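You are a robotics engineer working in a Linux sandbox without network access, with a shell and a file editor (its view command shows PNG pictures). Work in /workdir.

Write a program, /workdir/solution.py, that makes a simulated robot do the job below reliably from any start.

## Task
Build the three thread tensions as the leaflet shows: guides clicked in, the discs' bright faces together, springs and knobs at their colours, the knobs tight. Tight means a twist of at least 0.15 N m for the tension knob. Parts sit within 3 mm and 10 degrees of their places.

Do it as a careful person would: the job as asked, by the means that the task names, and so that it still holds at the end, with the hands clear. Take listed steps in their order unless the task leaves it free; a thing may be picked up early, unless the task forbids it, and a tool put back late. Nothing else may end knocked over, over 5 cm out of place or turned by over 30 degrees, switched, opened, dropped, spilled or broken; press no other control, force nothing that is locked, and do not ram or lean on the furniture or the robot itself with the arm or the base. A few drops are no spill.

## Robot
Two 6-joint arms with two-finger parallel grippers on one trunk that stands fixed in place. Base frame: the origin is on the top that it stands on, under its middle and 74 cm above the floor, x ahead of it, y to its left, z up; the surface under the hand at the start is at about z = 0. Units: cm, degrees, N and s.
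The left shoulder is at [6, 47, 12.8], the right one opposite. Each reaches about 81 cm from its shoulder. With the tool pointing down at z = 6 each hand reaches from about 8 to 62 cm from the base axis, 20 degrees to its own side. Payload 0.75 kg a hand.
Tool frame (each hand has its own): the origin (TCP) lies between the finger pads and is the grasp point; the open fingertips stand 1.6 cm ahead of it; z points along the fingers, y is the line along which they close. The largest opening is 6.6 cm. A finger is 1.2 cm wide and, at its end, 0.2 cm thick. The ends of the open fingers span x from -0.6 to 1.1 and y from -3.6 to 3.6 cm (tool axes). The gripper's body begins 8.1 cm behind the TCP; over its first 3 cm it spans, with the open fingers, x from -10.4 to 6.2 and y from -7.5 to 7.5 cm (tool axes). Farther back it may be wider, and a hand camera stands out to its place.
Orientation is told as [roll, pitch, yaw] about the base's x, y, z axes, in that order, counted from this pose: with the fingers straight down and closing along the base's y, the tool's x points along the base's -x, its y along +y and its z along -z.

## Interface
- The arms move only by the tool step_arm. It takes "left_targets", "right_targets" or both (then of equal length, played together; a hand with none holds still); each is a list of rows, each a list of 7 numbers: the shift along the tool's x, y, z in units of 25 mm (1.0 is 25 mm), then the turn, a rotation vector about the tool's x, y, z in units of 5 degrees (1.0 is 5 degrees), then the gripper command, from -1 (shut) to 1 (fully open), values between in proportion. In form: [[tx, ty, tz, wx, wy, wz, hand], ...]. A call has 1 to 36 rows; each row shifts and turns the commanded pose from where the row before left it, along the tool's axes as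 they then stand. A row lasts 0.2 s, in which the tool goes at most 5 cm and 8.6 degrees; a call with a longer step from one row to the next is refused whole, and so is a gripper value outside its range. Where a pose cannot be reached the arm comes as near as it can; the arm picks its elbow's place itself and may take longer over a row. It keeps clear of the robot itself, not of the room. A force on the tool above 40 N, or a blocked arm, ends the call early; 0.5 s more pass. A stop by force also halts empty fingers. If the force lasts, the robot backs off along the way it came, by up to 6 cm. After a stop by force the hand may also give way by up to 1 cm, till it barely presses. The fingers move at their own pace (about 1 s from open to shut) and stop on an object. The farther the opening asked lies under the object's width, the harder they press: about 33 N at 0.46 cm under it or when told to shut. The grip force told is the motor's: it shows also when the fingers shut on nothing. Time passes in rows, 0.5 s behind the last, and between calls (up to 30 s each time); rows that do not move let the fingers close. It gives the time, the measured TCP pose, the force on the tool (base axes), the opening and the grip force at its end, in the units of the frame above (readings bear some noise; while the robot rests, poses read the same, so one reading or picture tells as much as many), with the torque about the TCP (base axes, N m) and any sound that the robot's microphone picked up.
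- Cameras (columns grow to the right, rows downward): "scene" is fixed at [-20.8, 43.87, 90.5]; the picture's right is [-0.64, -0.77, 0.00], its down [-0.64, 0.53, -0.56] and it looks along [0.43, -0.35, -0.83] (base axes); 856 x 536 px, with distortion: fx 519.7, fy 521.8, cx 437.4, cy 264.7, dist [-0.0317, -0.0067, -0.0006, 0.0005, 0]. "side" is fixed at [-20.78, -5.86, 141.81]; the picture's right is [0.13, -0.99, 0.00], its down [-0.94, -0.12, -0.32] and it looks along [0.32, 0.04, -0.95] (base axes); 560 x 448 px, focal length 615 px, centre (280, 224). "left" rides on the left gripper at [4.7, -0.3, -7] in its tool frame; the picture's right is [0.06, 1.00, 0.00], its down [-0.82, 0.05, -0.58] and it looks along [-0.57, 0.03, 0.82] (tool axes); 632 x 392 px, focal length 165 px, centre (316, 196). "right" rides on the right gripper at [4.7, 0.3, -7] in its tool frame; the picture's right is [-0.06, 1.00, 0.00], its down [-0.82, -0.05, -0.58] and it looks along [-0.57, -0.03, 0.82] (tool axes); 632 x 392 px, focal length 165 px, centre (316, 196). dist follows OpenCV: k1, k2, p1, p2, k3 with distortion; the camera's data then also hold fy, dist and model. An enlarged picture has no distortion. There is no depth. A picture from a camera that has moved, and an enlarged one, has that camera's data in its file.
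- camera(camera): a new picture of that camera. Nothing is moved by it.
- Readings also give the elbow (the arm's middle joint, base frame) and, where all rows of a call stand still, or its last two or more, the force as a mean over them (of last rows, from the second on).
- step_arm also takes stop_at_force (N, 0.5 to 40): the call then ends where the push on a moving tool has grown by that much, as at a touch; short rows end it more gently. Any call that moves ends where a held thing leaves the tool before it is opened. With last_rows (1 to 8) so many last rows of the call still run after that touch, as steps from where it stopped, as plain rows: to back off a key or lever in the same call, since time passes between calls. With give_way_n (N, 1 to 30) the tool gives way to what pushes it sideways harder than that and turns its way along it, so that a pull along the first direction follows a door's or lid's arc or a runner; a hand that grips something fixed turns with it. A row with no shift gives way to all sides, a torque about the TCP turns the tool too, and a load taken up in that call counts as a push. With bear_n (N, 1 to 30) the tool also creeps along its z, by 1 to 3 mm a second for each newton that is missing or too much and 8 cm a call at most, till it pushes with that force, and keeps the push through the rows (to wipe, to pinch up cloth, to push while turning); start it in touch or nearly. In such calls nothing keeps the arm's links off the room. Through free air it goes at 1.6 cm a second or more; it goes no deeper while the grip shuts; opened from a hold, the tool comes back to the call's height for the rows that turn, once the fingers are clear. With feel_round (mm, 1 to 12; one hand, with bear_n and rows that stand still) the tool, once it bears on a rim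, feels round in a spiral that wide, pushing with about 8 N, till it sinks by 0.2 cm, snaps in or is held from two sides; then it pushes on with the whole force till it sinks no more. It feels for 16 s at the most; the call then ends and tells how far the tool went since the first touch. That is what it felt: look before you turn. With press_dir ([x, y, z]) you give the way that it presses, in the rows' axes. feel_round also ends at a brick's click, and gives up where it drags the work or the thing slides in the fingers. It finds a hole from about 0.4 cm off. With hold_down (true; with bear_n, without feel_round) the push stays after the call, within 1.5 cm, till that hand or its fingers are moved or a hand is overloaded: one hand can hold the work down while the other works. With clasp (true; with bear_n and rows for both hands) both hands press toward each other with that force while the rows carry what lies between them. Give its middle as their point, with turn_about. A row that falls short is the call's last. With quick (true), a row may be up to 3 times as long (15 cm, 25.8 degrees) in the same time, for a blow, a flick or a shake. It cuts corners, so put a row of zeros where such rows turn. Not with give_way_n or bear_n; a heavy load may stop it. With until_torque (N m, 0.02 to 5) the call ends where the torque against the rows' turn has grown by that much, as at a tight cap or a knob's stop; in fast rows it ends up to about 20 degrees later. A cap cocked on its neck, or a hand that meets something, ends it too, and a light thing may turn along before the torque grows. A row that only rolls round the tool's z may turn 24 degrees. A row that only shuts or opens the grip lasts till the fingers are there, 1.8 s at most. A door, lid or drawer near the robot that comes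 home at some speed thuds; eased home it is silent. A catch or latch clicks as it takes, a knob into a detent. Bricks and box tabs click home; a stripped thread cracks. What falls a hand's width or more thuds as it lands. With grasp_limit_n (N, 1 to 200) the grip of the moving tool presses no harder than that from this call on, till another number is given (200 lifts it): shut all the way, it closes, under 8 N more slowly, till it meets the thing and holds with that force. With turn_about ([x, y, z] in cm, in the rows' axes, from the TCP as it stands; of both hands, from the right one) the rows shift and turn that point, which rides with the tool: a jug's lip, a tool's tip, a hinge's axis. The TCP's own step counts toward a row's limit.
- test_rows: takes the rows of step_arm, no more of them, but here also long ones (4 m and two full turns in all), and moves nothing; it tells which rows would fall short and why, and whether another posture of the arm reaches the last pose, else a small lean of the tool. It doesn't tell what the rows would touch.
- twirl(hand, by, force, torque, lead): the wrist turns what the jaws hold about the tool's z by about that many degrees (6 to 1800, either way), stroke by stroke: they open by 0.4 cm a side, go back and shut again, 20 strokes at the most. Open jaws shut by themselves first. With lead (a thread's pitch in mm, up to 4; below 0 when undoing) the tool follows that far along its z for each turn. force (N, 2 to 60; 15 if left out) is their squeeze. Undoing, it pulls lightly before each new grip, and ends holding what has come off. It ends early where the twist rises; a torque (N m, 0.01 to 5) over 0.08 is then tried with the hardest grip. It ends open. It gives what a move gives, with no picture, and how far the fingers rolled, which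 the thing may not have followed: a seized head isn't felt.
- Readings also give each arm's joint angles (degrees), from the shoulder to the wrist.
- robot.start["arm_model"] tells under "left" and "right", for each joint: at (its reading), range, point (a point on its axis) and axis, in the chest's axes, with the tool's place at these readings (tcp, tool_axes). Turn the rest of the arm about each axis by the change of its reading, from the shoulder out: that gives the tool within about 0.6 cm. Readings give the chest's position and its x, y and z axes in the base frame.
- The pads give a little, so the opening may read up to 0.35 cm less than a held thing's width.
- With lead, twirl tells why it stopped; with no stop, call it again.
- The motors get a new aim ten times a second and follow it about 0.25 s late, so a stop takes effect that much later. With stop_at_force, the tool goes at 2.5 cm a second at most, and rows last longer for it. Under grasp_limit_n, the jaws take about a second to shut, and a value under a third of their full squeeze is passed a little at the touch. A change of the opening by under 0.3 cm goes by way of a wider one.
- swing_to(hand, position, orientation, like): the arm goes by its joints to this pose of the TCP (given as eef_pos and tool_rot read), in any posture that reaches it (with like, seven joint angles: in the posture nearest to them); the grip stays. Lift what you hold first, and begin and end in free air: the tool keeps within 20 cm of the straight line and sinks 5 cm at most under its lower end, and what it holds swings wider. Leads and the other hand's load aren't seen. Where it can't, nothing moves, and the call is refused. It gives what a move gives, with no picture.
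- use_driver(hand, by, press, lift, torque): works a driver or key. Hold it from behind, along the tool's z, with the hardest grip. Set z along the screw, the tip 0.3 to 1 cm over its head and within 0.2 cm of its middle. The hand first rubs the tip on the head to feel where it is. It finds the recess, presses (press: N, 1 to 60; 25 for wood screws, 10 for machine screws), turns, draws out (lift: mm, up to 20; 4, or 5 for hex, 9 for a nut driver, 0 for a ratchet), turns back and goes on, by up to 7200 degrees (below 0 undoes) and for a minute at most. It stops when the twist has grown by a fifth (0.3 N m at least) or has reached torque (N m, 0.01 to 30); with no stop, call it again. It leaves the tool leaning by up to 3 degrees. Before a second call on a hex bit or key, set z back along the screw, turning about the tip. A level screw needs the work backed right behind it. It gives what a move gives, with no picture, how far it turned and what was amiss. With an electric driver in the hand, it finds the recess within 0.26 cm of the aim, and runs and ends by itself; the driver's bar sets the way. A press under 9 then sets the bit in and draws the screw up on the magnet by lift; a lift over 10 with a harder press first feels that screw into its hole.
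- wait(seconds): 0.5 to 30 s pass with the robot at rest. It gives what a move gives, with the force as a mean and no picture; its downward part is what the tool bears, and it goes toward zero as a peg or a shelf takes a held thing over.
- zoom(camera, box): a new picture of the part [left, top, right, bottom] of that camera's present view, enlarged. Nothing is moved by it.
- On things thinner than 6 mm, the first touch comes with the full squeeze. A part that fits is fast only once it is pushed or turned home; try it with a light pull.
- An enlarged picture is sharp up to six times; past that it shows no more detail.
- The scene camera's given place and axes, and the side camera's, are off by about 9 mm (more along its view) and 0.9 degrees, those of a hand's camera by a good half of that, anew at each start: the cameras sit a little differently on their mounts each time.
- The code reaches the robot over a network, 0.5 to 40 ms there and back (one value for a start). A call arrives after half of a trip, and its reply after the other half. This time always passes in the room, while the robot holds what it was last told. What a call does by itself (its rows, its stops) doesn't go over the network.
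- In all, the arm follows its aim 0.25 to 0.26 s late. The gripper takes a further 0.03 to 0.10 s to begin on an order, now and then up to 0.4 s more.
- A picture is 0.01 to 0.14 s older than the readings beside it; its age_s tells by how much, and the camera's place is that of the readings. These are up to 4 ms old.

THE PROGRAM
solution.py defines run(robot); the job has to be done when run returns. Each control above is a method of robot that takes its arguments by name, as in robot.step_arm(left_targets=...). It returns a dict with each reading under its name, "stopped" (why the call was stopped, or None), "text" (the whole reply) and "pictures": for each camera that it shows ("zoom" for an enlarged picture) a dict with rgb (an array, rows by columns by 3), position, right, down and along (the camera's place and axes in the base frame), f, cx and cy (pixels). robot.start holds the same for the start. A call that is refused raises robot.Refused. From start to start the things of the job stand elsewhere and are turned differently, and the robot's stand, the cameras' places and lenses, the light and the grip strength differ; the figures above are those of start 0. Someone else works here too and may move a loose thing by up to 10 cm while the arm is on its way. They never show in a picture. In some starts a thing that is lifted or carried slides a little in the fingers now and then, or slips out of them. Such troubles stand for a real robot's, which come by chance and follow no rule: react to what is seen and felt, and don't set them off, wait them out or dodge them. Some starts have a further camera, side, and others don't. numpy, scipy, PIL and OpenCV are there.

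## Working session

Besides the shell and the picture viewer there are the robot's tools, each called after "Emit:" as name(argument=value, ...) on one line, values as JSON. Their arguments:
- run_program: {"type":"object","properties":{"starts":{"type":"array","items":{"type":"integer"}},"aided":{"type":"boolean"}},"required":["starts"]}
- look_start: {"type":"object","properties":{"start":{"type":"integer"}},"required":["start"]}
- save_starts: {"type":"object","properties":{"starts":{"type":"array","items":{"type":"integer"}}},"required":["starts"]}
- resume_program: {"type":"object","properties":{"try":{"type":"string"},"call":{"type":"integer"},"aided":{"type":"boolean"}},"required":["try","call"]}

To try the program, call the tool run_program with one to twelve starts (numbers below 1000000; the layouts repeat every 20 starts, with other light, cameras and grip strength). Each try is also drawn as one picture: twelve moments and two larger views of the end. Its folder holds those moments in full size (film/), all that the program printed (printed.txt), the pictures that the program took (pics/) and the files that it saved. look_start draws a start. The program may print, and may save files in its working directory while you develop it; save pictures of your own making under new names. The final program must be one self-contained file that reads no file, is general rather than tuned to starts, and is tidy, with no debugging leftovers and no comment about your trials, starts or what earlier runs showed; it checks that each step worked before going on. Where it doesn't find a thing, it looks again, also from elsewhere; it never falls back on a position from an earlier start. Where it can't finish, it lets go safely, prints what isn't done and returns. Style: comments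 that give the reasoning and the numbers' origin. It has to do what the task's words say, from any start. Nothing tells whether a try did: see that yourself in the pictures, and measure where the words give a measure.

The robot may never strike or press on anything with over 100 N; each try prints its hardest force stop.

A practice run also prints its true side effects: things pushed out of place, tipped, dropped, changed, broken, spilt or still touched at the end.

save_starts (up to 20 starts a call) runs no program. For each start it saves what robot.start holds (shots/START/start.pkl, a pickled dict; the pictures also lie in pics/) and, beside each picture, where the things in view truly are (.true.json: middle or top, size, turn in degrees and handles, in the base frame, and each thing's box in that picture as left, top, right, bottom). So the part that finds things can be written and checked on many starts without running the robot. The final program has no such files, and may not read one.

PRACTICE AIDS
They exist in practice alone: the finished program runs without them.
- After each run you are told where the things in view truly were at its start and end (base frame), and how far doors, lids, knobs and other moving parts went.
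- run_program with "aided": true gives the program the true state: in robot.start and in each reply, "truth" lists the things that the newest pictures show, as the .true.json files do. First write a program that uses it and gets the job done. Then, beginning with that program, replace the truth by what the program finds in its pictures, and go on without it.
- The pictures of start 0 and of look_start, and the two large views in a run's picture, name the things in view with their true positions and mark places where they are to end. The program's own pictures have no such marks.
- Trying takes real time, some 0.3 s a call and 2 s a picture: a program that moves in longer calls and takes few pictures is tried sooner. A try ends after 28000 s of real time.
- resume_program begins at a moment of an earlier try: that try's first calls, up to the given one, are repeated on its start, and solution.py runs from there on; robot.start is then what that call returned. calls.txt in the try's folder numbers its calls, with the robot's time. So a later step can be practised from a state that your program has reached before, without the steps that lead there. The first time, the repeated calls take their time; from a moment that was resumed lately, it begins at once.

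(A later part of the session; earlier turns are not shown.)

```bash
cd /workdir; ls; ls runs | tail -20; wc -l dev/src/*.py; for s in 11 33 40 42 44 45 46 49 56 58 59 63; do echo "== $s"; grep -h "Trying\|Giving\|Not done\|built\.\|real time" runs/013_start$s/log.txt; done
```

```text
__pycache__
dev
pics
runs
shots
solution.py
start0
view
011_start18
011_start7
012_start1
012_start11
012_start12
012_start15
012_start3
012_start9
013_start11
013_start33
013_start40
013_start42
013_start44
013_start45
013_start46
013_start49
013_start56
013_start58
013_start59
013_start63
   56 dev/src/00_head.py
   86 dev/src/10_geom.py
  288 dev/src/20_view.py
   66 dev/src/35_room.py
  273 dev/src/37_parts.py
  319 dev/src/40_arm.py
  179 dev/src/50_plan.py
  382 dev/src/60_skills.py
  145 dev/src/70_job.py
 1794 total
== 11
[624 1404s] The three tensions are built.
[624 1404s] real time 2713 cpu 110
== 33
[644 1365s] The three tensions are built.
[644 1365s] real time 2585 cpu 103
== 40
[45 137s] Trying again: the bright guide is not where it was seen.
[220 491s] Trying again: the dark disc does not lie as it did.
[230 505s] Trying again: the dark disc is not where it was seen.
[595 1334s] Trying again: the red knob does not lie as it did.
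[605 1350s] Trying again: the red knob is not where it was seen.
[686 1566s] The three tensions are built.
[686 1566s] real time 2719 cpu 144
== 42
[46 139s] Trying again: the bright guide is not where it was seen.
[654 1346s] The three tensions are built.
[654 1346s] real time 2604 cpu 89
== 44
[366 700s] Trying again: the dark seat does not go in.
[410 802s] Trying again: the dark seat does not lie as it did.
[420 821s] Trying again: the dark seat is not where it was seen.
[427 836s] Trying again: the dark seat does not lie as it did.
[437 856s] Trying again: the dark seat is not where it was seen.
[444 870s] Trying again: the dark seat does not lie as it did.
[454 889s] Trying again: the dark seat is not where it was seen.
[461 904s] Trying again: the dark seat does not lie as it did.
[471 924s] Trying again: the dark seat is not where it was seen.
[474 934s] Not done: the dark seat of the green tension.
[474 934s] Not done: the dark seat of the red tension.
[474 934s] Not done: the yellow spring of the yellow tension.
[474 934s] Not done: the green spring of the green tension.
[474 934s] Not done: the red spring of the red tension.
[474 934s] Not done: the yellow knob of the yellow tension.
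[474 934s] Not done: the green knob of the green tension.
[474 934s] Not done: the red knob of the red tension.
[474 934s] real time 1289 cpu 124
== 45
[115 324s] Trying again: the bright guide is not where it was seen.
[128 362s] Trying again: the bright guide is not where it was seen.
[144 437s] Trying again: the bright guide is not where it was seen.
[157 473s] Trying again: the bright guide is not where it was seen.
[170 521s] Trying again: the bright guide is not where it was seen.
[180 535s] Trying again: the bright guide is not where it was seen.
[190 551s] Trying again: the bright guide is not where it was seen.
[202 588s] Trying again: the bright guide is not where it was seen.
[206 598s] Not done: the bright guide of the red tension.
[206 598s] Not done: the bright disc of the yellow tension.
[206 598s] Not done: the bright disc of the green tension.
[206 598s] Not done: the bright disc of the red tension.
[206 598s] Not done: the dark disc of the yellow tension.
[206 598s] Not done: the dark disc of the green tension.
[206 598s] Not done: the dark disc of the red tension.
[206 598s] Not done: the dark seat of the yellow tension.
[206 598s] Not done: the dark seat of the green tension.
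[206 598s] Not done: the dark seat of the red tension.
[206 598s] Not done: the yellow spring of the yellow tension.
[206 598s] Not done: the green spring of the green tension.
[206 598s] Not done: the red spring of the red tension.
[206 598s] Not done: the yellow knob of the yellow tension.
[206 598s] Not done: the green knob of the green tension.
[206 598s] Not done: the red knob of the red tension.
[206 598s] real time 946 cpu 215
== 46
[394 749s] Trying again: the way leads out of the arm's reach.
[624 1358s] The three tensions are built.
[624 1358s] real time 2582 cpu 130
== 49
[207 408s] Trying again: the dark disc does not lie as it did.
[431 792s] Trying again: the yellow knob sits askew in the fingers.
[701 1477s] The three tensions are built.
[701 1477s] real time 2854 cpu 104
== 56
[638 1434s] The three tensions are built.
[638 1434s] real time 2842 cpu 131
== 58
[87 204s] Trying again: the bright guide slipped out of the fingers.
[690 1412s] The three tensions are built.
[690 1412s] real time 2603 cpu 97
== 59
[730 1532s] The three tensions are built.
[730 1532s] real time 2919 cpu 107
== 63
[635 1385s] The three tensions are built.
[635 1385s] real time 2674 cpu 93
```

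```bash
cd /workdir; cat dev/src/00_head.py dev/src/10_geom.py dev/src/20_view.py; cat dev/build.sh dev/hook.py
```

```text
"""Builds the three thread tensions of the leaflet.

The order is the leaflet's: guides, discs bright face up, discs bright face down, spring
seats, springs, knobs.  The arms are read some degrees off and stick in their joints, so
nothing is done by the readings alone: each hand finds its own pose from the print on the
plate and the edges of the mat, measures every part before and after it grips it, and
looks at the result before it goes on.

Units are cm and radians.  Poses are 4x4 matrices in the board's frame: its origin lies on
the table under the middle post, x points to the leaflet, y to the yellow post and z up.
The sizes of the kit and of the fingers were measured in enlarged camera pictures.
"""
import contextlib
import copy
import itertools

import cv2
import numpy as np
from scipy.spatial.transform import Rotation

DEG = np.pi / 180
EX, EY, EZ = np.eye(3)

# ---------------------------------------------------------------------------- the kit
MAT_Z, MAT_X, MAT_Y = 1.3, (-7.8, 21.39), 30.6      # the blue mat: top, span, half width
RIM = 0.4                                           # bare wood round the mat
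PLATE_Z, PLATE_X, PLATE_Y = 3.97, (-4.2, 5.3), 10.8
FOOT, FOOT_Z = 0.6, 2.6                             # the dark foot round the plate
LEAFLET_X = 21.5                                    # the leaflet stands right behind the mat
POST_Y = {"yellow": 7.0, "green": 0.0, "red": -7.0}
POST_TOP, BOSS_TOP, SLOT_X = 8.2, 4.3, 3.8
RING_RADII, LABEL_X, LABEL_HALF = (1.503, 1.884), (-3.487, -2.31), 2.984
COLUMNS = (16.0, 21.8, 27.6)                        # |y| of the places where parts are kept
HOLDER_X, HOLDER_HALF, HOLDER_TOP = -4.2, 1.05, 2.34
PEGS = {"disc": [(x, y) for x in (-3.7, 2.8) for y in COLUMNS],
        "seat": [(9.3, y) for y in COLUMNS], "spring": [(9.3, -y) for y in COLUMNS]}
PEG_Z = 2.1                                         # the height at which a peg holds its part
RGB = {"red": (195, 68, 66), "green": (76, 142, 88), "yellow": (220, 195, 80),
       "white": (226, 224, 214), "mat": (100, 118, 133), "wood": (195, 163, 112)}

# ---------------------------------------------------------------------------- the hand
TIP_Z = 1.6                     # the fingers end this far ahead of the TCP
TIP_X = (-0.2, 0.82)            # their ends span this much of the tool's x
TIP_THICK = 0.15
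FLARE = (0.14, 0.175, 0.49)     # per cm from its end a finger grows to -x, +x and outward
FULL_OPENING = 6.6


class Setback(Exception):
    """A step did not work out; the hand is safe and the step may be tried anew."""


class Lost(Exception):
    """A part is nowhere to be found, so trying anew is of no use."""


# ============================================================================ geometry
def unit(v):
    return v / (np.linalg.norm(v, axis=-1, keepdims=True) + 1e-12)


def turn(rotvec):
    return cv2.Rodrigues(np.asarray(rotvec, float))[0]


def rotvec_of(R):
    return Rotation.from_matrix(R).as_rotvec()


def angle_between(a, b):
    return np.arccos(np.clip(unit(a) @ unit(b), -1, 1))


def angle_about(axis, a, b):
    """The signed angle from a to b, seen along a unit axis."""
    return np.arctan2(np.linalg.det([axis, a, b]), a @ b - (a @ axis) * (b @ axis))


def wrapped(angle):
    return (angle + np.pi) % (2 * np.pi) - np.pi


def swing(a, b):
    """The shortest rotation that takes direction a to direction b."""
    axis = np.cross(a, b)
    if np.linalg.norm(axis) < 1e-9:
        axis = np.cross(a, EX if abs(unit(a)[0]) < 0.9 else EY)
    return turn(unit(axis) * angle_between(a, b))


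def heading(angle):
    return np.stack([np.cos(angle), np.sin(angle), np.zeros_like(angle, float)], -1)


def pose(R=np.eye(3), p=(0, 0, 0)):
    T = np.eye(4)
    T[:3, :3], T[:3, 3] = R, p
    return T


def inverse(T):
    return pose(T[:3, :3].T, -T[:3, :3].T @ T[:3, 3])


def placed(T, points):
    return np.asarray(points, float) @ T[:3, :3].T + T[:3, 3]


def shifted(T, shift):
    return pose(T[:3, :3], T[:3, 3] + shift)


def raised(T, height):
    return pose(T[:3, :3], T[:3, 3] + height * EZ)


def nudged(T, step):
    """T shifted by step[:3] and turned by step[3:] about its own origin."""
    return pose(turn(step[3:]) @ T[:3, :3], T[:3, 3] + step[:3])


def gap(A, B):
    """The step with nudged(A, step) == B."""
    return np.r_[B[:3, 3] - A[:3, 3], rotvec_of(B[:3, :3] @ A[:3, :3].T)]


def lever(r):
    """Maps a step about one origin to the same motion about an origin r further on."""
    L = np.eye(6)
    L[:3, 3:] = np.cross(np.eye(3), r).T
    return L


def both(R):
    """Turns the shift and the rotation of a step into other axes."""
    return np.kron(np.eye(2), R)


def circle(radius, z, count=48):
    return radius * heading(np.arange(count) * 2 * np.pi / count) + z * EZ


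# ============================================================================ pictures
def camera_pose(picture):
    axes = np.array([picture["right"], picture["down"], picture["along"]]).T
    return pose(Rotation.from_matrix(axes).as_matrix(), picture["position"])


def chroma(rgb):
    """Red against green and yellow against blue; shade changes them little."""
    r, g, b = np.moveaxis(np.asarray(rgb, np.float32), -1, 0)
    return np.stack([r - g, (r + g) / 2 - b], -1) / (r + g + b + 15)[..., None]


def sample(image, pixels):
    """Interpolates an image at an (n, m, 2) array of pixels; zero outside."""
    pixels = np.clip(pixels, -9, 9999).astype(np.float32)
    return cv2.remap(image, pixels[..., 0], pixels[..., 1], cv2.INTER_LINEAR)


class View:
    """A picture of a hand camera, with the poses of the camera and the tool."""

    def __init__(self, picture, balance, camera, tool, opening):
        rgb = np.asarray(picture["rgb"])
        # A burnt-out white has lost its cast, so it must not be balanced.
        burnt = np.clip((rgb.min(2, keepdims=True) - 215.0) / 40, 0, 1)
        self.rgb = (rgb * (burnt + (1 - burnt) * balance)).astype(np.float32)
        self.layers = {}
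        self.f = picture["f"]
        self.centre = np.array([picture["cx"], picture["cy"]]) - 0.5
        self.size = np.array(self.rgb.shape[1::-1])
        self.camera, self.tool, self.opening = camera, tool, opening

    @property
    def eye(self):
        return self.camera[:3, 3]

    def depth(self, points):
        return (points - self.eye) @ self.camera[:3, 2]

    def scale(self, point):
        """Pixels per cm."""
        return self.f / max(self.depth(point), 3)

    def pixels(self, points):
        local = (points - self.eye) @ self.camera[:3, :3]
        return self.centre + self.f * local[..., :2] / np.maximum(local[..., 2:], 1e-3)

    def rays(self, pixels):
        flat = (np.asarray(pixels, float) - self.centre) / self.f
        return flat @ self.camera[:3, :2].T + self.camera[:3, 2]

    def on_level(self, pixels, z):
        rays = self.rays(pixels)
        return self.eye + rays * (z - self.eye[2]) / np.minimum(rays[..., 2:], -1e-3)

    def shows(self, points, margin=3):
        pixels = self.pixels(points)
        return ((pixels > margin) & (pixels < self.size - 1 - margin)).all(-1)

    def normals(self, points, along, outward):
        """Unit normals, in the picture, of edges in space."""
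        pixels = self.pixels(points)
        t = unit(self.pixels(points + 0.01 * along) - pixels)
        n = np.c_[-t[:, 1], t[:, 0]]
        side = ((self.pixels(points + 0.01 * outward) - pixels) * n).sum(1)
        return n * np.sign(side)[:, None]

    def slopes(self, points, normals):
        """Pixels that each point moves along its normal per cm that it moves in space."""
        flat = (self.pixels(points) - self.centre) / self.f
        local = np.c_[normals, -(normals * flat).sum(1)]
        return self.f / self.depth(points)[:, None] * local @ self.camera[:3, :3].T

    def profiles(self, points, normals, reach):
        steps = np.arange(-reach, reach + 1)[None, :, None]
        return sample(self.rgb, self.pixels(points)[:, None] + steps * normals[:, None])

    def edge_field(self, blur):
        """Each pixel's edge as a vector at twice its normal's angle, of length 1 if distinct."""
        if blur not in self.layers:
            logs = np.log(cv2.GaussianBlur(self.rgb, (0, 0), 0.8) + 20)
            gy, gx = np.gradient(logs, axis=(0, 1))
            tensor = np.dstack([(gx * gx - gy * gy).sum(2), 2 * (gx * gy).sum(2),
                                (gx * gx + gy * gy).sum(2)])
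            tensor = cv2.GaussianBlur(tensor, (0, 0), blur)
            self.layers[blur] = tensor[..., :2] / (tensor[..., 2:] + 0.025 ** 2)   # grain of wood
        return self.layers[blur]

    def mask(self, colour):
        """1 where the picture has a part's colour.  Chrome is grey, unlike mat and wood."""
        if colour not in self.layers:
            rgb = cv2.GaussianBlur(self.rgb, (0, 0), 0.8)
            (red, yellow), light = np.moveaxis(chroma(rgb), -1, 0), rgb.mean(2)
            dark = light < 0.5 * np.clip(np.percentile(light, 75), 110, 170)
            grey = (abs(yellow - 0.03) < 0.055) & (abs(red - yellow / 2) < 0.04) & ~dark
            masks = {"red": (red > 0.17) & (yellow < red),
                     "green": (red < -0.08) & (yellow > -0.015),
                     "yellow": yellow > np.interp(red, (0.025, 0.07, 0.2), (0.135, 0.21, 0.34)),
                     "dark": dark & (abs(yellow) < 0.1) & (abs(red) < 0.08),
                     # Wood and mat blend into a thin grey line where they meet.
                     "bright": cv2.morphologyEx(np.uint8(grey), cv2.MORPH_OPEN, np.ones((3, 3)))}
            self.layers.update({name: mask.astype(np.float32) for name, mask in masks.items()})
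        return self.layers[colour]

    def behind_fingers(self, points, margin=0.04):
        """Whether the line of sight to each point passes through one of the finger wedges."""
        back = inverse(self.tool)
        eye, points = placed(back, self.eye), placed(back, points)
        hidden = np.zeros(points.shape[:-1], bool)
        for side in (1, -1):
            faces = np.array([[0, 0, 1], [0, -side, 0], [-1, 0, FLARE[0]], [1, 0, FLARE[1]],
                              [0, side, FLARE[2]]])
            corner = np.array([[0, 0, TIP_Z], [0, side * self.opening / 2, 0],
                               [TIP_X[0], 0, TIP_Z], [TIP_X[1], 0, TIP_Z],
                               [0, side * (self.opening / 2 + TIP_THICK), TIP_Z]])
            room = (faces * (corner - eye)).sum(1) + margin
            rate = (points - eye) @ faces.T + 1e-9
            enter = np.where(rate < 0, room / rate, 0).max(-1)
            leave = np.minimum(np.where(rate > 0, room / rate, 1).min(-1), 1)
            hidden |= enter < leave
        return hidden


def crossing(profiles, merit, half):
    """Where each profile passes from one colour to the other, at its place of best merit.

    Returns which profiles have such a place, and its distance from their middle in pixels.
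    """
    reach = merit.shape[1] // 2
    merit = merit * (1 - 0.5 * (np.arange(-reach, reach + 1) / (reach + 1)) ** 2)
    best, rows = merit.argmax(1), np.arange(len(merit))
    piece = profiles[rows[:, None], best[:, None] + np.arange(2 * half + 1)]
    span = piece[:, :1] - piece[:, -1:]
    inner = ((piece - piece[:, -1:]) * span).sum(2) / ((span * span).sum(2) + 1e-6)
    return merit[rows, best] > 0, best - reach - half + inner.clip(-0.2, 1.2).sum(1) - 0.5


def steepness(profiles, half):
    end = profiles.shape[1] - half
    return np.linalg.norm(profiles[:, half + 1:end + 1] - profiles[:, half - 1:end - 1], axis=2)


def straight_edge(a, b, outward, count, margin):
    a, b = np.array(a, float), np.array(b, float)
    return [np.r_[a + (b - a) * t, unit(b - a), outward]
            for t in np.linspace(margin, 1 - margin, count)]


def board_edges():
    """Rows of point, direction, outward direction, inner chroma and outer chroma."""
    rows = []

    def add(edge, inner, outer):
        rows.extend(np.r_[e, chroma(RGB[inner]), chroma(RGB[outer])] for e in edge)

    def add_box(xs, ys, z, counts, margins, inner, outer):
        for x, y, side in zip(xs, ys, (-1, 1)):
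            add(straight_edge((x, ys[0], z), (x, ys[1], z), side * EX, counts[0], margins[0])
                + straight_edge((xs[0], y, z), (xs[1], y, z), side * EY, counts[1], margins[1]),
                inner, outer)

    ends = np.array([-1, 1])
    for colour, y in POST_Y.items():
        for radius, side in zip(RING_RADII, ends):
            add([np.r_[radius * e + (0, y, PLATE_Z), np.cross(EZ, e), side * e]
                 for e in circle(1, 0, 24)], colour, "white")
        add_box(LABEL_X, y + LABEL_HALF * ends, PLATE_Z, (14, 4), (0.03, 0.2), colour, "white")
    add_box(MAT_X, MAT_Y * ends, MAT_Z, (60, 30), (0.02, 0.03), "mat", "wood")
    for y in COLUMNS:
        add_box(HOLDER_X + HOLDER_HALF * ends, HOLDER_HALF * ends - y, HOLDER_TOP, (4, 4),
                (0.22, 0.22), "wood", "mat")
    return np.array(rows)


BOARD_EDGES = board_edges()


def board_marks(view, reach):
    """Points on the board's colour edges, their normals and where the picture has them."""
    edges = BOARD_EDGES[view.shows(BOARD_EDGES[:, :3])]
    if not len(edges):
        return edges[:, :3], edges[:, :2], edges[:, 0]
    points, inner, outer = edges[:, :3], edges[:, None, 9:11], edges[:, None, 11:13]
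    # Where the camera sees a holder's side, wood meets blue at the foot of that side.
    facing = ((view.eye - points) * edges[:, 6:9]).sum(1) > 0
    points[(points[:, 2] == HOLDER_TOP) & facing, 2] = MAT_Z
    normals = view.normals(points, edges[:, 3:6], edges[:, 6:9])
    half = 2 if view.f < 200 else 3         # a printed ring is 4 pixels wide unenlarged
    profiles = view.profiles(points, normals, reach + half)
    before, after = profiles[:, :-2 * half], profiles[:, 2 * half:]
    misfit = ((chroma(before) - inner) ** 2 + (chroma(after) - outer) ** 2).sum(2)
    fits = (misfit < 0.3 * ((inner - outer) ** 2).sum(2))
    fits &= np.minimum(before.max(2), after.max(2)) > 60        # darker ones are fingers
    found, offsets = crossing(profiles, fits * (steepness(profiles, half) - 8), half)
    return points[found], normals[found], offsets[found]


def finger_marks(view, reach):
    """As board_marks, for the outline of the two dark fingertips, in the tool's frame."""
    edges = []
    for side in (1, -1):
        far, near = (np.array([x, side * view.opening / 2, TIP_Z]) for x in TIP_X)
        back = near + side * TIP_THICK * EY
        edges += straight_edge(near, far, EZ - side * EY, 10, 0.15)
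        edges += straight_edge(far, far + (-2 * FLARE[0], 0, -2), -side * EY, 10, 0.08)
        edges += straight_edge(back, back + (2 * FLARE[1], 2 * side * FLARE[2], -2), EX, 10, 0.08)
    edges = np.array(edges)
    points, half = edges[:, :3], 3
    normals = view.normals(points, edges[:, 3:6], edges[:, 6:9])
    profiles = view.profiles(points, normals, reach + half)
    light = profiles.max(2)
    fits = light[:, 2 * half:] > 1.5 * light[:, :-2 * half] + 10
    found, offsets = crossing(profiles, fits * steepness(profiles, half), half)
    found &= view.shows(points, 8)
    return points[found], normals[found], offsets[found]


def locate_camera(view, marks, doubt, least):
    """Moves view.camera till the marks lie on their edges; doubt is its covariance so far.

    Returns the information matrix of the fit, or None (and leaves the camera where it was)
    unless at least `least` marks, and most of those found, agree to a pixel.
    """
    start, stiffness = view.camera, np.linalg.inv(doubt)
    # Three standard deviations in pixels, for things some 12 cm away.
    spread = np.sqrt(doubt.diagonal())
    reach = int(np.clip(3 * view.f * (spread[:3].max() / 12 + spread[3:].max()), 6, 60))
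    while True:
        points, normals, offsets = marks(view, reach)
        if len(points) < least:
            break
        seen = view.pixels(points) + offsets[:, None] * normals
        for _ in range(5):
            miss = ((view.pixels(points) - seen) * normals).sum(1)
            slopes = view.slopes(points, normals)
            J = np.c_[-slopes, np.cross(slopes, points - view.eye)]
            weight = 3 / (1 + (miss / max(0.5, reach / 6)) ** 2)    # an edge is good to 0.6 px
            information = J.T @ (J * weight[:, None])
            pull = J.T @ (weight * miss) + stiffness @ gap(start, view.camera)
            view.camera = nudged(view.camera, -np.linalg.solve(information + stiffness, pull))
        if reach == 3:
            if (abs(miss) < 1.2).sum() >= max(least, 0.7 * len(miss)):
                return information
            break
        reach = max(3, int(reach * 0.6))
    view.camera = start
    return None


def level_grid(half, cell, z):
    ticks = np.arange(-half, half + cell / 2, cell)
    return np.stack(np.meshgrid(ticks, ticks, [z], indexing="ij"), -1)[:, :, 0]


def white_balance(picture):
    """Gains that undo a camera's cast: the bluest of the table is the mat, of known colour."""
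    rgb = cv2.GaussianBlur(np.asarray(picture["rgb"], np.float32), (0, 0), 1.5)
    rgb = rgb[:len(rgb) * 2 // 5].reshape(-1, 3)            # the rest shows the fingers
    rgb = rgb[(rgb.max(1) > 70) & (rgb.max(1) < 240)]
    yellow = chroma(rgb)[:, 1]
    gains = RGB["mat"] / np.median(rgb[yellow < np.percentile(yellow, 5) + 0.03], axis=0)
    return gains / gains.prod() ** (1 / 3)


def spot_board(view):
    """A rough pose of the board in the view's frame, or None: a white plate on a blue mat."""
    grid = level_grid(60, 0.5, PLATE_Z) + view.eye * (1, 1, 0)
    plan = sample(cv2.GaussianBlur(view.rgb, (0, 0), 0.7), view.pixels(grid))
    blue = (chroma(plan)[..., 1] < -0.035) & (plan.max(2) > 50)
    if not blue.any():
        return None
    light = (plan.max(2) > 1.1 * np.median(plan[blue][:, 2])) & ~blue
    white = light & (chroma(plan)[..., 1] < 0.08)
    plan = np.dstack([blue, (light * 1.0 + white) / 2]).astype(np.float32)
    patch = level_grid(15, 0.5, 0)
    best, found = 1.5, None                 # 2 is a perfect match; the plate gets about 1.85
    for yaw in np.arange(-88, 90, 4) * DEG:                     # its print faces the robot
        x, y, _ = np.moveaxis(patch @ turn(yaw * EZ), -1, 0)
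        outside = np.max([PLATE_X[0] - x, x - PLATE_X[1], abs(y) - PLATE_Y], 0)
        drawn = np.dstack([(outside > 1.5) & (outside < 3), outside < 0]).astype(np.float32)
        match = cv2.matchTemplate(plan, drawn / drawn.sum((0, 1)), cv2.TM_CCORR)
        i, j = np.unravel_index(match.argmax(), match.shape)
        if match[i, j] > best:
            middle = grid[i + len(patch) // 2, j + len(patch) // 2]
            best, found = match[i, j], pose(turn(yaw * EZ), middle * (1, 1, 0))
    return found


#!/bin/bash
# usage: build.sh [probe.py]
cd /workdir
cat dev/src/*.py ${1:+dev/$1} dev/hook.py > solution.py
python3 -m pyflakes solution.py 2>/dev/null | grep -v redefinition; python3 -m py_compile solution.py


# ---- development logging (not part of the final program)
import pickle as _pk, time as _tm, traceback as _tb
np.set_printoptions(precision=2,suppress=True,linewidth=200)
_LOG=[];_SET=[0];DEV_T=globals().get('DEV_T',2200);DEV_SETBACKS=globals().get('DEV_SETBACKS',10)
U=np.array([1,1,1,DEG,DEG,DEG])
def _wrap(cls,name,after):
    old=getattr(cls,name)
    def new(self,*a,**k):
        pre=self.q.copy();r=old(self,*a,**k);after(self,r,pre,a,k);return r
    setattr(cls,name,new)
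class _R:
    def __init__(s,r):s._r=r;s.start=r.start;s.Refused=r.Refused;s.n=0;s.t=0
    def __getattr__(s,name):
        f=getattr(s._r,name)
        def g(**k):
            if s.t>DEV_T or _SET[0]>DEV_SETBACKS:raise RuntimeError('dev cap')
            s.n+=1;r=f(**k);s.t=r.get('t',s.t)
            e=dict(kind='call',n=s.n,name=name,k=k,r={a:b for a,b in r.items() if a!='pictures'})
            for P in r.get('pictures',{}).values():
                e['P']={**P,'rgb':cv2.imencode('.jpg',np.ascontiguousarray(P['rgb'][...,::-1]),[1,97,cv2.IMWRITE_JPEG_SAMPLING_FACTOR,cv2.IMWRITE_JPEG_SAMPLING_FACTOR_444])[1].tobytes()}
            _LOG.append(e);s.last=e;return r
        return g
def _seen(self,v,pre,a,k):
    self.robot.last.update(camera=v.camera,tool=v.tool,opening=v.opening,side=self.side,q=self.q,located=getattr(v,'located',None),base=self.calibration.base);v.entry=self.robot.last
_wrap(Arm,'snap',_seen);_wrap(Arm,'look',_seen)
_wrap(Arm,'follow',lambda s,r,pre,a,k:s.robot.last.update(side=s.side,q0=pre,goal=a[0][-1],q=s.q,tool=s.tool,want=s.calibration.forward(a[0][-1])[0],learn=(a[1] if len(a)>1 else k.get('learn',True)),fx=s.friction.x.copy()))
_run=run
_print=print
def run(robot):
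    global ROBOT,print
    ROBOT=_R(robot);t0=_tm.time()
    _f=open('log.txt','w')
    def print(*a):
        _SET[0]+=str(a[0]).startswith('Trying');_print('[%d %.0fs]'%(ROBOT.n,ROBOT.t),*a,file=_f,flush=True)
    try:_run(ROBOT)
    except Exception:print(_tb.format_exc());_print(_tb.format_exc()[-700:])
    finally:
        for i in range(0,len(_LOG),500):_pk.dump(_LOG[i:i+500],open('log%02d.pkl'%(i//500),'wb'))
        _pk.dump(robot.start,open('start.pkl','wb'));print('real time %.0f cpu %.0f'%(_tm.time()-t0,_tm.process_time()))
```

```bash
cd /workdir; cat dev/src/35_room.py dev/src/37_parts.py
```

```text
# ============================================================================ the room
# Rows of x from, x to, y from, y to and top: the board, the plate and the guides' holders.
BLOCKS = np.array(
    [[MAT_X[0] - RIM, MAT_X[1] + RIM, -MAT_Y - RIM, MAT_Y + RIM, MAT_Z],
     [PLATE_X[0] - FOOT, PLATE_X[1] + FOOT, -PLATE_Y - FOOT, PLATE_Y + FOOT, FOOT_Z],
     [PLATE_X[0], PLATE_X[1], -PLATE_Y, PLATE_Y, PLATE_Z]]
    + [[HOLDER_X - HOLDER_HALF, HOLDER_X + HOLDER_HALF, -y - HOLDER_HALF, -y + HOLDER_HALF,
        HOLDER_TOP] for y in COLUMNS])


def beside_blocks(points):
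    x, y = points[..., :1], points[..., 1:2]
    return np.max([BLOCKS[:, 0] - x, x - BLOCKS[:, 1], BLOCKS[:, 2] - y, y - BLOCKS[:, 3]], 0)


def ground(points):
    """The height of the surface under each point."""
    return ((beside_blocks(points) < 0) * BLOCKS[:, 4]).max(-1)


def hand_points(opening):
    """Points on the hand's surface in the tool's frame, and the room that each should have."""
    points = [(TIP_X[0] - FLARE[0] * d + u * (TIP_X[1] - TIP_X[0] + (FLARE[0] + FLARE[1]) * d),
               side * (opening / 2 + v * (TIP_THICK + FLARE[2] * d)), TIP_Z - d)
              for d in (0, 0.5, 1, 1.7, 2.5, 3.5, 4.5, 6, 7.5, 9)
              for u in (0, 0.5, 1) for v in (0, 1) for side in (1, -1)]
    # The gripper's body and the wrist, as the robot's description gives them.
    points += itertools.product(np.linspace(-10.4, 6.2, 8), np.linspace(-7.5, 7.5, 7), [-8.1])
    points += itertools.product(np.linspace(-10.4, 6.2, 5), np.linspace(-7.5, 7.5, 5), [-12])
    points = np.vstack([points, circle(5, -17, 8), circle(5, -22, 8)])
    return points, np.clip(0.15 * (TIP_Z - points[:, 2]) - 0.05, -0.05, 0.6)


def clearance(tools, hand, pillars):
    """The room that the hand has to spare at each pose: to the surfaces, and to the things.

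    Things are given as pillars: rows of x, y, radius and top.
    """
    points, wanted = hand
    tools = np.asarray(tools)
    points = points @ np.swapaxes(tools[..., :3, :3], -1, -2) + tools[..., None, :3, 3]
    z = points[..., 2:]
    blocks = np.maximum(beside_blocks(points), z - BLOCKS[:, 4]).min(-1)
    beside = np.hypot(points[..., :1] - pillars[:, 0], points[..., 1:2] - pillars[:, 1])
    things = np.maximum(beside - pillars[:, 2], z - pillars[:, 3]).min(-1)
    leaflet = LEAFLET_X + 0.3 * points[..., 2] - points[..., 0]     # it leans back more than that
    return np.array([(np.minimum(blocks, z[..., 0]) - wanted).min(-1),
                     (np.minimum(things, leaflet) - wanted).min(-1)])


def hidden(point, sight, pillars):
    """Whether a block or another thing stands on the line from a point to point + sight."""
    line = point + sight * np.linspace(0.04, 1, 40)[:, None]
    x, y, radius, top = pillars[np.hypot(*(pillars[:, :2] - point[:2]).T) > 1.2].T
    within = (np.hypot(line[:, :1] - x, line[:, 1:2] - y) < radius + 0.6) & (line[:, 2:] < top + 0.6)
    return within.any() or (line[:, 2] < ground(line) + 0.3).any()


def robot_pillars(base):
    """The camera pole and the two arms' feet, for this pose of the robot's base."""
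    rows = np.array([[0, 0, 5.2, 3.8], [0, 0, 3.7, 10.5], [0, 0, 2.2, 200]]
                    + [[6, y, r, top] for y in (47, -47) for r, top in ((11.5, 2.5), (7.5, 16))])
    rows[:, :2] = placed(base, rows[:, :3] * (1, 1, 0))[:, :2]
    return rows


# ============================================================================ the parts
def slab(profile, thickness):
    """A piece of a guide: half of its broad side as (x, z) corners, mirrored and extruded."""
    return np.array([(a * x, b * thickness / 2, z) for x, z in profile
                     for a in (1, -1) for b in (1, -1)])


class Kind:
    """A kind of part.  Its frame lies in its middle, with z up when it is built in.

    pieces are convex bodies, rings are circles on its faces (middle, normal, radius), and
    `filled` is the least share of its silhouette that has its colour.
    """

    def __init__(self, name, colour, pieces, rings, half, filled):
        self.name, self.colour, self.filled = name, colour, filled
        self.pieces, self.rings = pieces, rings
        self.corners = np.vstack(pieces)
        self.radius, self.half = self.corners[:, 0].max(), half
        if len(pieces) == 1:        # the outline leaves out the chamfers on which the part rests
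            self.corners = np.vstack([circle(self.radius, z, 12) for z in (-half, half)])

    def __str__(self):
        return f"{self.colour} {self.name}"

    def alike(self, T):
        """The poses that cannot be told from T."""
        spins = range(0, 360, 180 if self.name == "guide" else 15)
        flips = (0, np.pi) if self.name in ("spring", "seat") and T[2, 2] < 0.5 else (0,)
        return [T @ pose(turn(flip * EX) @ turn(spin * DEG * EZ)) for flip in flips for spin in spins]


def turned_part(name, colour, profile, rings, half, filled):
    """A round part from (radius, z) pairs; a ring lies on the face on its side of the middle."""
    return Kind(name, colour, [np.vstack([circle(r, z, 32) for r, z in profile])],
                [(z * EZ, np.sign(z) * EZ, r) for r, z in rings], half, filled)


GUIDE = Kind("guide", "bright",
             [slab([(0.38, -1.45), (0.38, -0.6)], 0.47), slab([(0.69, -0.6), (0.69, -0.18)], 0.8),
              slab([(0.69, -0.18), (0.69, 1.04), (0.57, 1.33), (0.28, 1.45)], 0.5)],
             [(np.array([0, side * 0.27, 0.8]), side * EY, 0.18) for side in (1, -1)], 1.45, 0.2)
# The six discs are alike; they are told apart by the face that is up.
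BRIGHT_DISC = turned_part("disc", "bright", [(1.3, -0.11), (1.3, 0)], [(0.4, 0.18)], 0.15, 0.3)
DARK_DISC = turned_part("disc", "dark", [(1.3, -0.02), (1.3, 0.13)], [(0.41, 0.12)], 0.15, 0.6)
SEAT = turned_part("seat", "dark", [(1, -0.3), (1, 0.32)], [(0.42, 0.42), (0.42, -0.42)], 0.4, 0.6)
SPRINGS = {colour: turned_part("spring", colour, [(0.68, -0.7), (0.68, 0.71)],
                               [(0.545, 0.75), (0.545, -0.75)], 0.75, 0.35) for colour in POST_Y}
KNOBS = {colour: turned_part("knob", colour, [(1.48, -0.98), (1.39, 0.96)],
                             [(1.365, 0.97), (0.9, 1.0)], 1.1, 0.27) for colour in POST_Y}
KINDS = [*KNOBS.values(), *SPRINGS.values(), DARK_DISC, SEAT, BRIGHT_DISC, GUIDE]


def outline(view, kind, T, count=60):
    """Points on the edges that the part shows, in its own frame, and their normals in view."""
    hulls = []
    for piece in kind.pieces:
        pixels = view.pixels(placed(T, piece))
        order = cv2.convexHull(pixels.astype(np.float32), returnPoints=False)[:, 0]
        order = np.r_[order, order[0]]
        sides = np.diff(pixels[order], axis=0)
        hulls.append((piece[order], pixels[order], unit(sides[:, ::-1] * (1, -1)),
                      np.r_[0, np.linalg.norm(sides, axis=1).cumsum()]))
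    spacing = max(hull[3][-1] for hull in hulls) / count
    points, normals = [], []
    for corners, _, outward, lengths in hulls:
        at = np.arange(spacing / 2, lengths[-1], spacing)
        on_hull = np.stack([np.interp(at, lengths, c) for c in corners.T], 1)
        pixels, free = view.pixels(placed(T, on_hull)), np.ones(len(at), bool)
        for other, other_pixels, other_outward, _ in hulls:
            if other is not corners:
                free &= ((pixels[:, None] - other_pixels[1:]) * other_outward).sum(2).max(1) > 0
        points.append(on_hull[free])
        normals.append(outward[np.searchsorted(lengths, at) - 1][free])
    for middle, normal, radius in kind.rings:
        if unit(view.eye - placed(T, middle)) @ T[:3, :3] @ normal > 0.3:
            spokes = circle(1, 0, int(0.4 * count * radius / kind.radius)) @ swing(EZ, normal).T
            points.append(middle + radius * spokes)
            normals.append(view.normals(placed(T, points[-1]),
                                        np.cross(normal, spokes) @ T[:3, :3].T,
                                        spokes @ T[:3, :3].T))
    return np.vstack(points), np.vstack(normals)


def edge_agreement(view, points, normals, blur):
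    """1 where the picture has an edge across a point's normal, 0 on plain or hidden ground."""
    field = sample(view.edge_field(blur), view.pixels(points).reshape(-1, len(normals), 2))
    doubled = np.c_[normals[:, 0] ** 2 - normals[:, 1] ** 2, 2 * normals.prod(1)]
    return (field * doubled).sum(2).reshape(points.shape[:-1])


def in_sight(view, points):
    return view.shows(points) & ~view.behind_fingers(points, -0.03) & (points[:, 2] > ground(points) - 0.1)


def likeness(views, kind, T, any_colour=False):
    """How much of the part's outline the views show at this pose; 0 if the colour is wrong."""
    agreement, filled = [], []
    for view in views:
        points, normals = outline(view, kind, T)
        seen = in_sight(view, placed(T, points))
        if seen.mean() > 0.4:
            agreement.append(edge_agreement(view, placed(T, points), normals, 1)[seen].mean())
            inside = placed(T, points[seen] * np.linspace(0.5, 0.9, 5)[:, None, None])
            filled.append(sample(view.mask(kind.colour), view.pixels(inside)).mean())
    return np.mean(agreement) if agreement and (any_colour or np.mean(filled) > kind.filled) else 0.0


def fit_pose(views, kind, T, spread, reaches=(0.2, 0.12, 0.07)):
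    """Draws the outline onto the pictures' edges; spread is the doubt about T (6x6 or 6)."""
    start = T
    stiffness = np.diag(1 / np.asarray(spread) ** 2) if np.ndim(spread) == 1 else np.linalg.inv(spread)
    for reach in reaches:
        marks = []
        for view in views:
            points, normals = outline(view, kind, T)
            seen = in_sight(view, placed(T, points))
            if seen.sum() < 10:
                continue
            points, normals = points[seen], normals[seen]
            pixels = max(2, int(round(reach * view.scale(T[:3, 3]))))
            profiles = np.log(view.profiles(placed(T, points), normals, pixels + 2) + 20)
            contrast = steepness(profiles, 2)
            found, offsets = crossing(profiles, np.tanh(4 * contrast) - 0.25, 2)
            at = view.pixels(placed(T, points)) + offsets[:, None] * normals
            marks.append((view, points[found], normals[found], at[found], pixels))
        for _ in range(4):
            information, pull = stiffness.copy(), stiffness @ gap(start, T)
            for view, points, normals, at, pixels in marks:
                points = placed(T, points)
                miss = ((view.pixels(points) - at) * normals).sum(1)
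                slopes = view.slopes(points, normals)
                J = np.c_[slopes, np.cross(points - T[:3, 3], slopes)]
                weight = 0.3 / (1 + (miss / max(1, pixels / 3)) ** 2)
                information, pull = information + J.T @ (J * weight[:, None]), pull + J.T @ (weight * miss)
            T = nudged(T, -np.linalg.solve(information, pull))
    return T


def resting_ways(kind):
    """The orientations in which a part of this kind may be found."""
    if kind is GUIDE:       # standing, or lying on its collar and the end of its head
        return [turn(yaw * DEG * EZ) @ turn(tilt * DEG * EX)
                for tilt, span in ((0, 180), (96, 360)) for yaw in range(0, span, 15)]
    tilts = {"knob": (30, 60, 90), "spring": (90,), "seat": (25, 90), "disc": (25,)}[kind.name]
    ways = [turn(yaw * DEG * EZ) @ turn(tilt * DEG * EX) for tilt in tilts for yaw in range(0, 360, 20)]
    return [np.eye(3)] + ways + [turn(np.pi * EX)] * (kind.name == "knob")


def homes(kind):
    """The poses on the pegs and in the holders where such parts are kept."""
    if kind is GUIDE:
        return [pose(turn(np.pi / 2 * EZ), (HOLDER_X, -y, 1.5 + kind.half)) for y in COLUMNS]
    return [pose(p=(x, y, PEG_Z + kind.half)) for x, y in PEGS.get(kind.name, ())]


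def rest_height(kind, R, spots):
    """The height of a part's middle when it is lowered onto the ground at each spot."""
    corners = kind.corners @ R.T
    lower = corners[np.argsort(corners[:, 2])[:len(corners) // 2]]
    corners = np.vstack([corners, lower.mean(0)])           # it may lie across an edge
    return (ground(spots[..., None, :] + corners) - corners[:, 2]).max(-1)


class Part:
    """A part that has been seen, and how well the pictures bore that out."""

    def __init__(self, kind, T, likeness=1.0):
        self.kind, self.pose, self.likeness = kind, T, likeness

    @property
    def place(self):
        return self.pose[:3, 3]

    @property
    def upright(self):
        return self.pose[2, 2] > np.cos(10 * DEG)

    @property
    def on_plate(self):
        return beside_blocks(self.place)[1] < 0.7

    @property
    def at_home(self):
        return self.upright and any(abs(self.place - T[:3, 3]).max() < 0.4 for T in homes(self.kind))

    @property
    def credible(self):
        """A guide mirrors the table, so half its outline is all that it shows; on the plate,
        whose print has edges of its own, it must show more."""
        if self.kind is not GUIDE:
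            return self.likeness > 0.6
        return self.likeness > (0.53 if self.on_plate else 0.33)

    def pillars(self):
        if self.kind is GUIDE:
            spots = [(x, 0, z) for x in (-0.35, 0.35) for z in (-0.4, 0.3, 1.1)] + [(0, 0, -1.1)]
            return [(x, y, 0.4, z + 0.35) for x, y, z in placed(self.pose, spots)]
        corners = self.kind.corners @ self.pose[:3, :3].T
        return [(*self.place[:2], np.hypot(*corners.T[:2]).max(),
                 self.place[2] + corners[:, 2].max())]


def apart(points, others):
    """The distance, seen from above, from each point to the nearest of the others."""
    others = np.reshape(others, (-1, 3))
    return np.linalg.norm(points[..., None, :2] - others[:, :2], axis=-1).min(-1, initial=999)


def search(views, kind, places, radius, taken=()):
    """The likeliest such part at rest within `radius` of the places, off the taken ones."""
    spots = (level_grid(4, 0.15, 0) + np.mean(places, axis=0)).reshape(-1, 3)
    spots = spots[(apart(spots, places) < radius) & (apart(spots, taken) > 0.9)]
    guesses = []
    for R in resting_ways(kind) if len(spots) else []:
        spots[:, 2] = rest_height(kind, R, spots)
        T, merit = pose(R, spots.mean(0)), np.zeros(len(spots))
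        for view in views:
            points, normals = outline(view, kind, T, 30)
            blur = max(1, round(0.07 * view.scale(T[:3, 3])))
            merit += edge_agreement(view, spots[:, None] + points @ R.T, normals, blur).mean(1)
            core = view.pixels(spots[:, None] + 0.6 * points[::4] @ R.T)
            merit += 0.3 * sample(view.mask(kind.colour), core).mean(1)
        guesses.append((merit.max(), pose(R, spots[merit.argmax()])))
    guesses = [T for _, T in sorted(guesses[1:], key=lambda guess: -guess[0])[:4] + guesses[:1]]
    guesses += [T for T in homes(kind) if apart(T[:3, 3], places) < radius + 0.5]
    parts = [Part(kind, np.eye(4), 0)]
    for T in guesses:
        # A part that stands or lies flat has its height and tilt from the ground.
        flat = abs(T[2, 2]) < 0.15 or abs(T[2, 2]) > 0.98
        T = fit_pose(views, kind, T, (0.3, 0.3, 0.02, 0.01, 0.01, 0.3) if flat else (0.3,) * 6)
        parts.append(Part(kind, T, likeness(views, kind, T) - (0 if flat else 0.05)))
    # From one side, a part on its peg looks much like one on the mat behind the peg.
    return max(parts, key=lambda part: part.likeness + 0.2 * part.at_home)


def parts_in(view, fixtures):
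    """All loose parts that a view shows, apart from what lies within the given pillars."""
    def strike_out(points):
        hull = cv2.convexHull(view.pixels(points).clip(-3000, 3000).astype(np.int32))
        cv2.fillConvexPoly(unexplained, hull, 0)

    # Only what has edges near it can be a part; plain grey is the plate or the robot.
    unexplained = np.float32(np.linalg.norm(view.edge_field(1), axis=2) > 0.5)
    unexplained = cv2.dilate(unexplained, np.ones((7, 7)))
    for x, y, radius, top in fixtures:
        strike_out(np.vstack([circle(radius, z, 16) for z in (ground(np.r_[x, y]), min(top, 16))])
                   + (x, y, 0))
    found = []
    for colour in (*POST_Y, "dark", "bright"):
        kinds, mask = [kind for kind in KINDS if kind.colour == colour], view.mask(colour).copy()
        for _ in range(150):
            share = cv2.GaussianBlur(mask * unexplained, (0, 0), 7)
            _, most, _, pixel = cv2.minMaxLoc(share)
            if most < 0.2:
                break
            ray = np.array([view.on_level(pixel, z) for z in np.arange(6.6, 0, -0.3)])
            height = np.minimum.accumulate(ray[:, 2] - ground(ray))
            ray = ray[(height > -1.3) & (height < 2 * max(kind.half for kind in kinds) + 0.3)]
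            part = None
            if (len(ray) and view.depth(ray[0]) < 45 and ray[0, 0] < LEAFLET_X
                    and not view.behind_fingers(ray[0], 0.15)):
                taken = [part.place for part in found]
                part = max((search([view], kind, ray, 1.0, taken) for kind in kinds),
                           key=lambda part: part.likeness)
            if part and part.credible:
                found.append(part)
                strike_out(placed(part.pose, 1.15 * part.kind.corners))
            else:
                cv2.circle(mask, pixel, 20, 0, -1)
    return found
```

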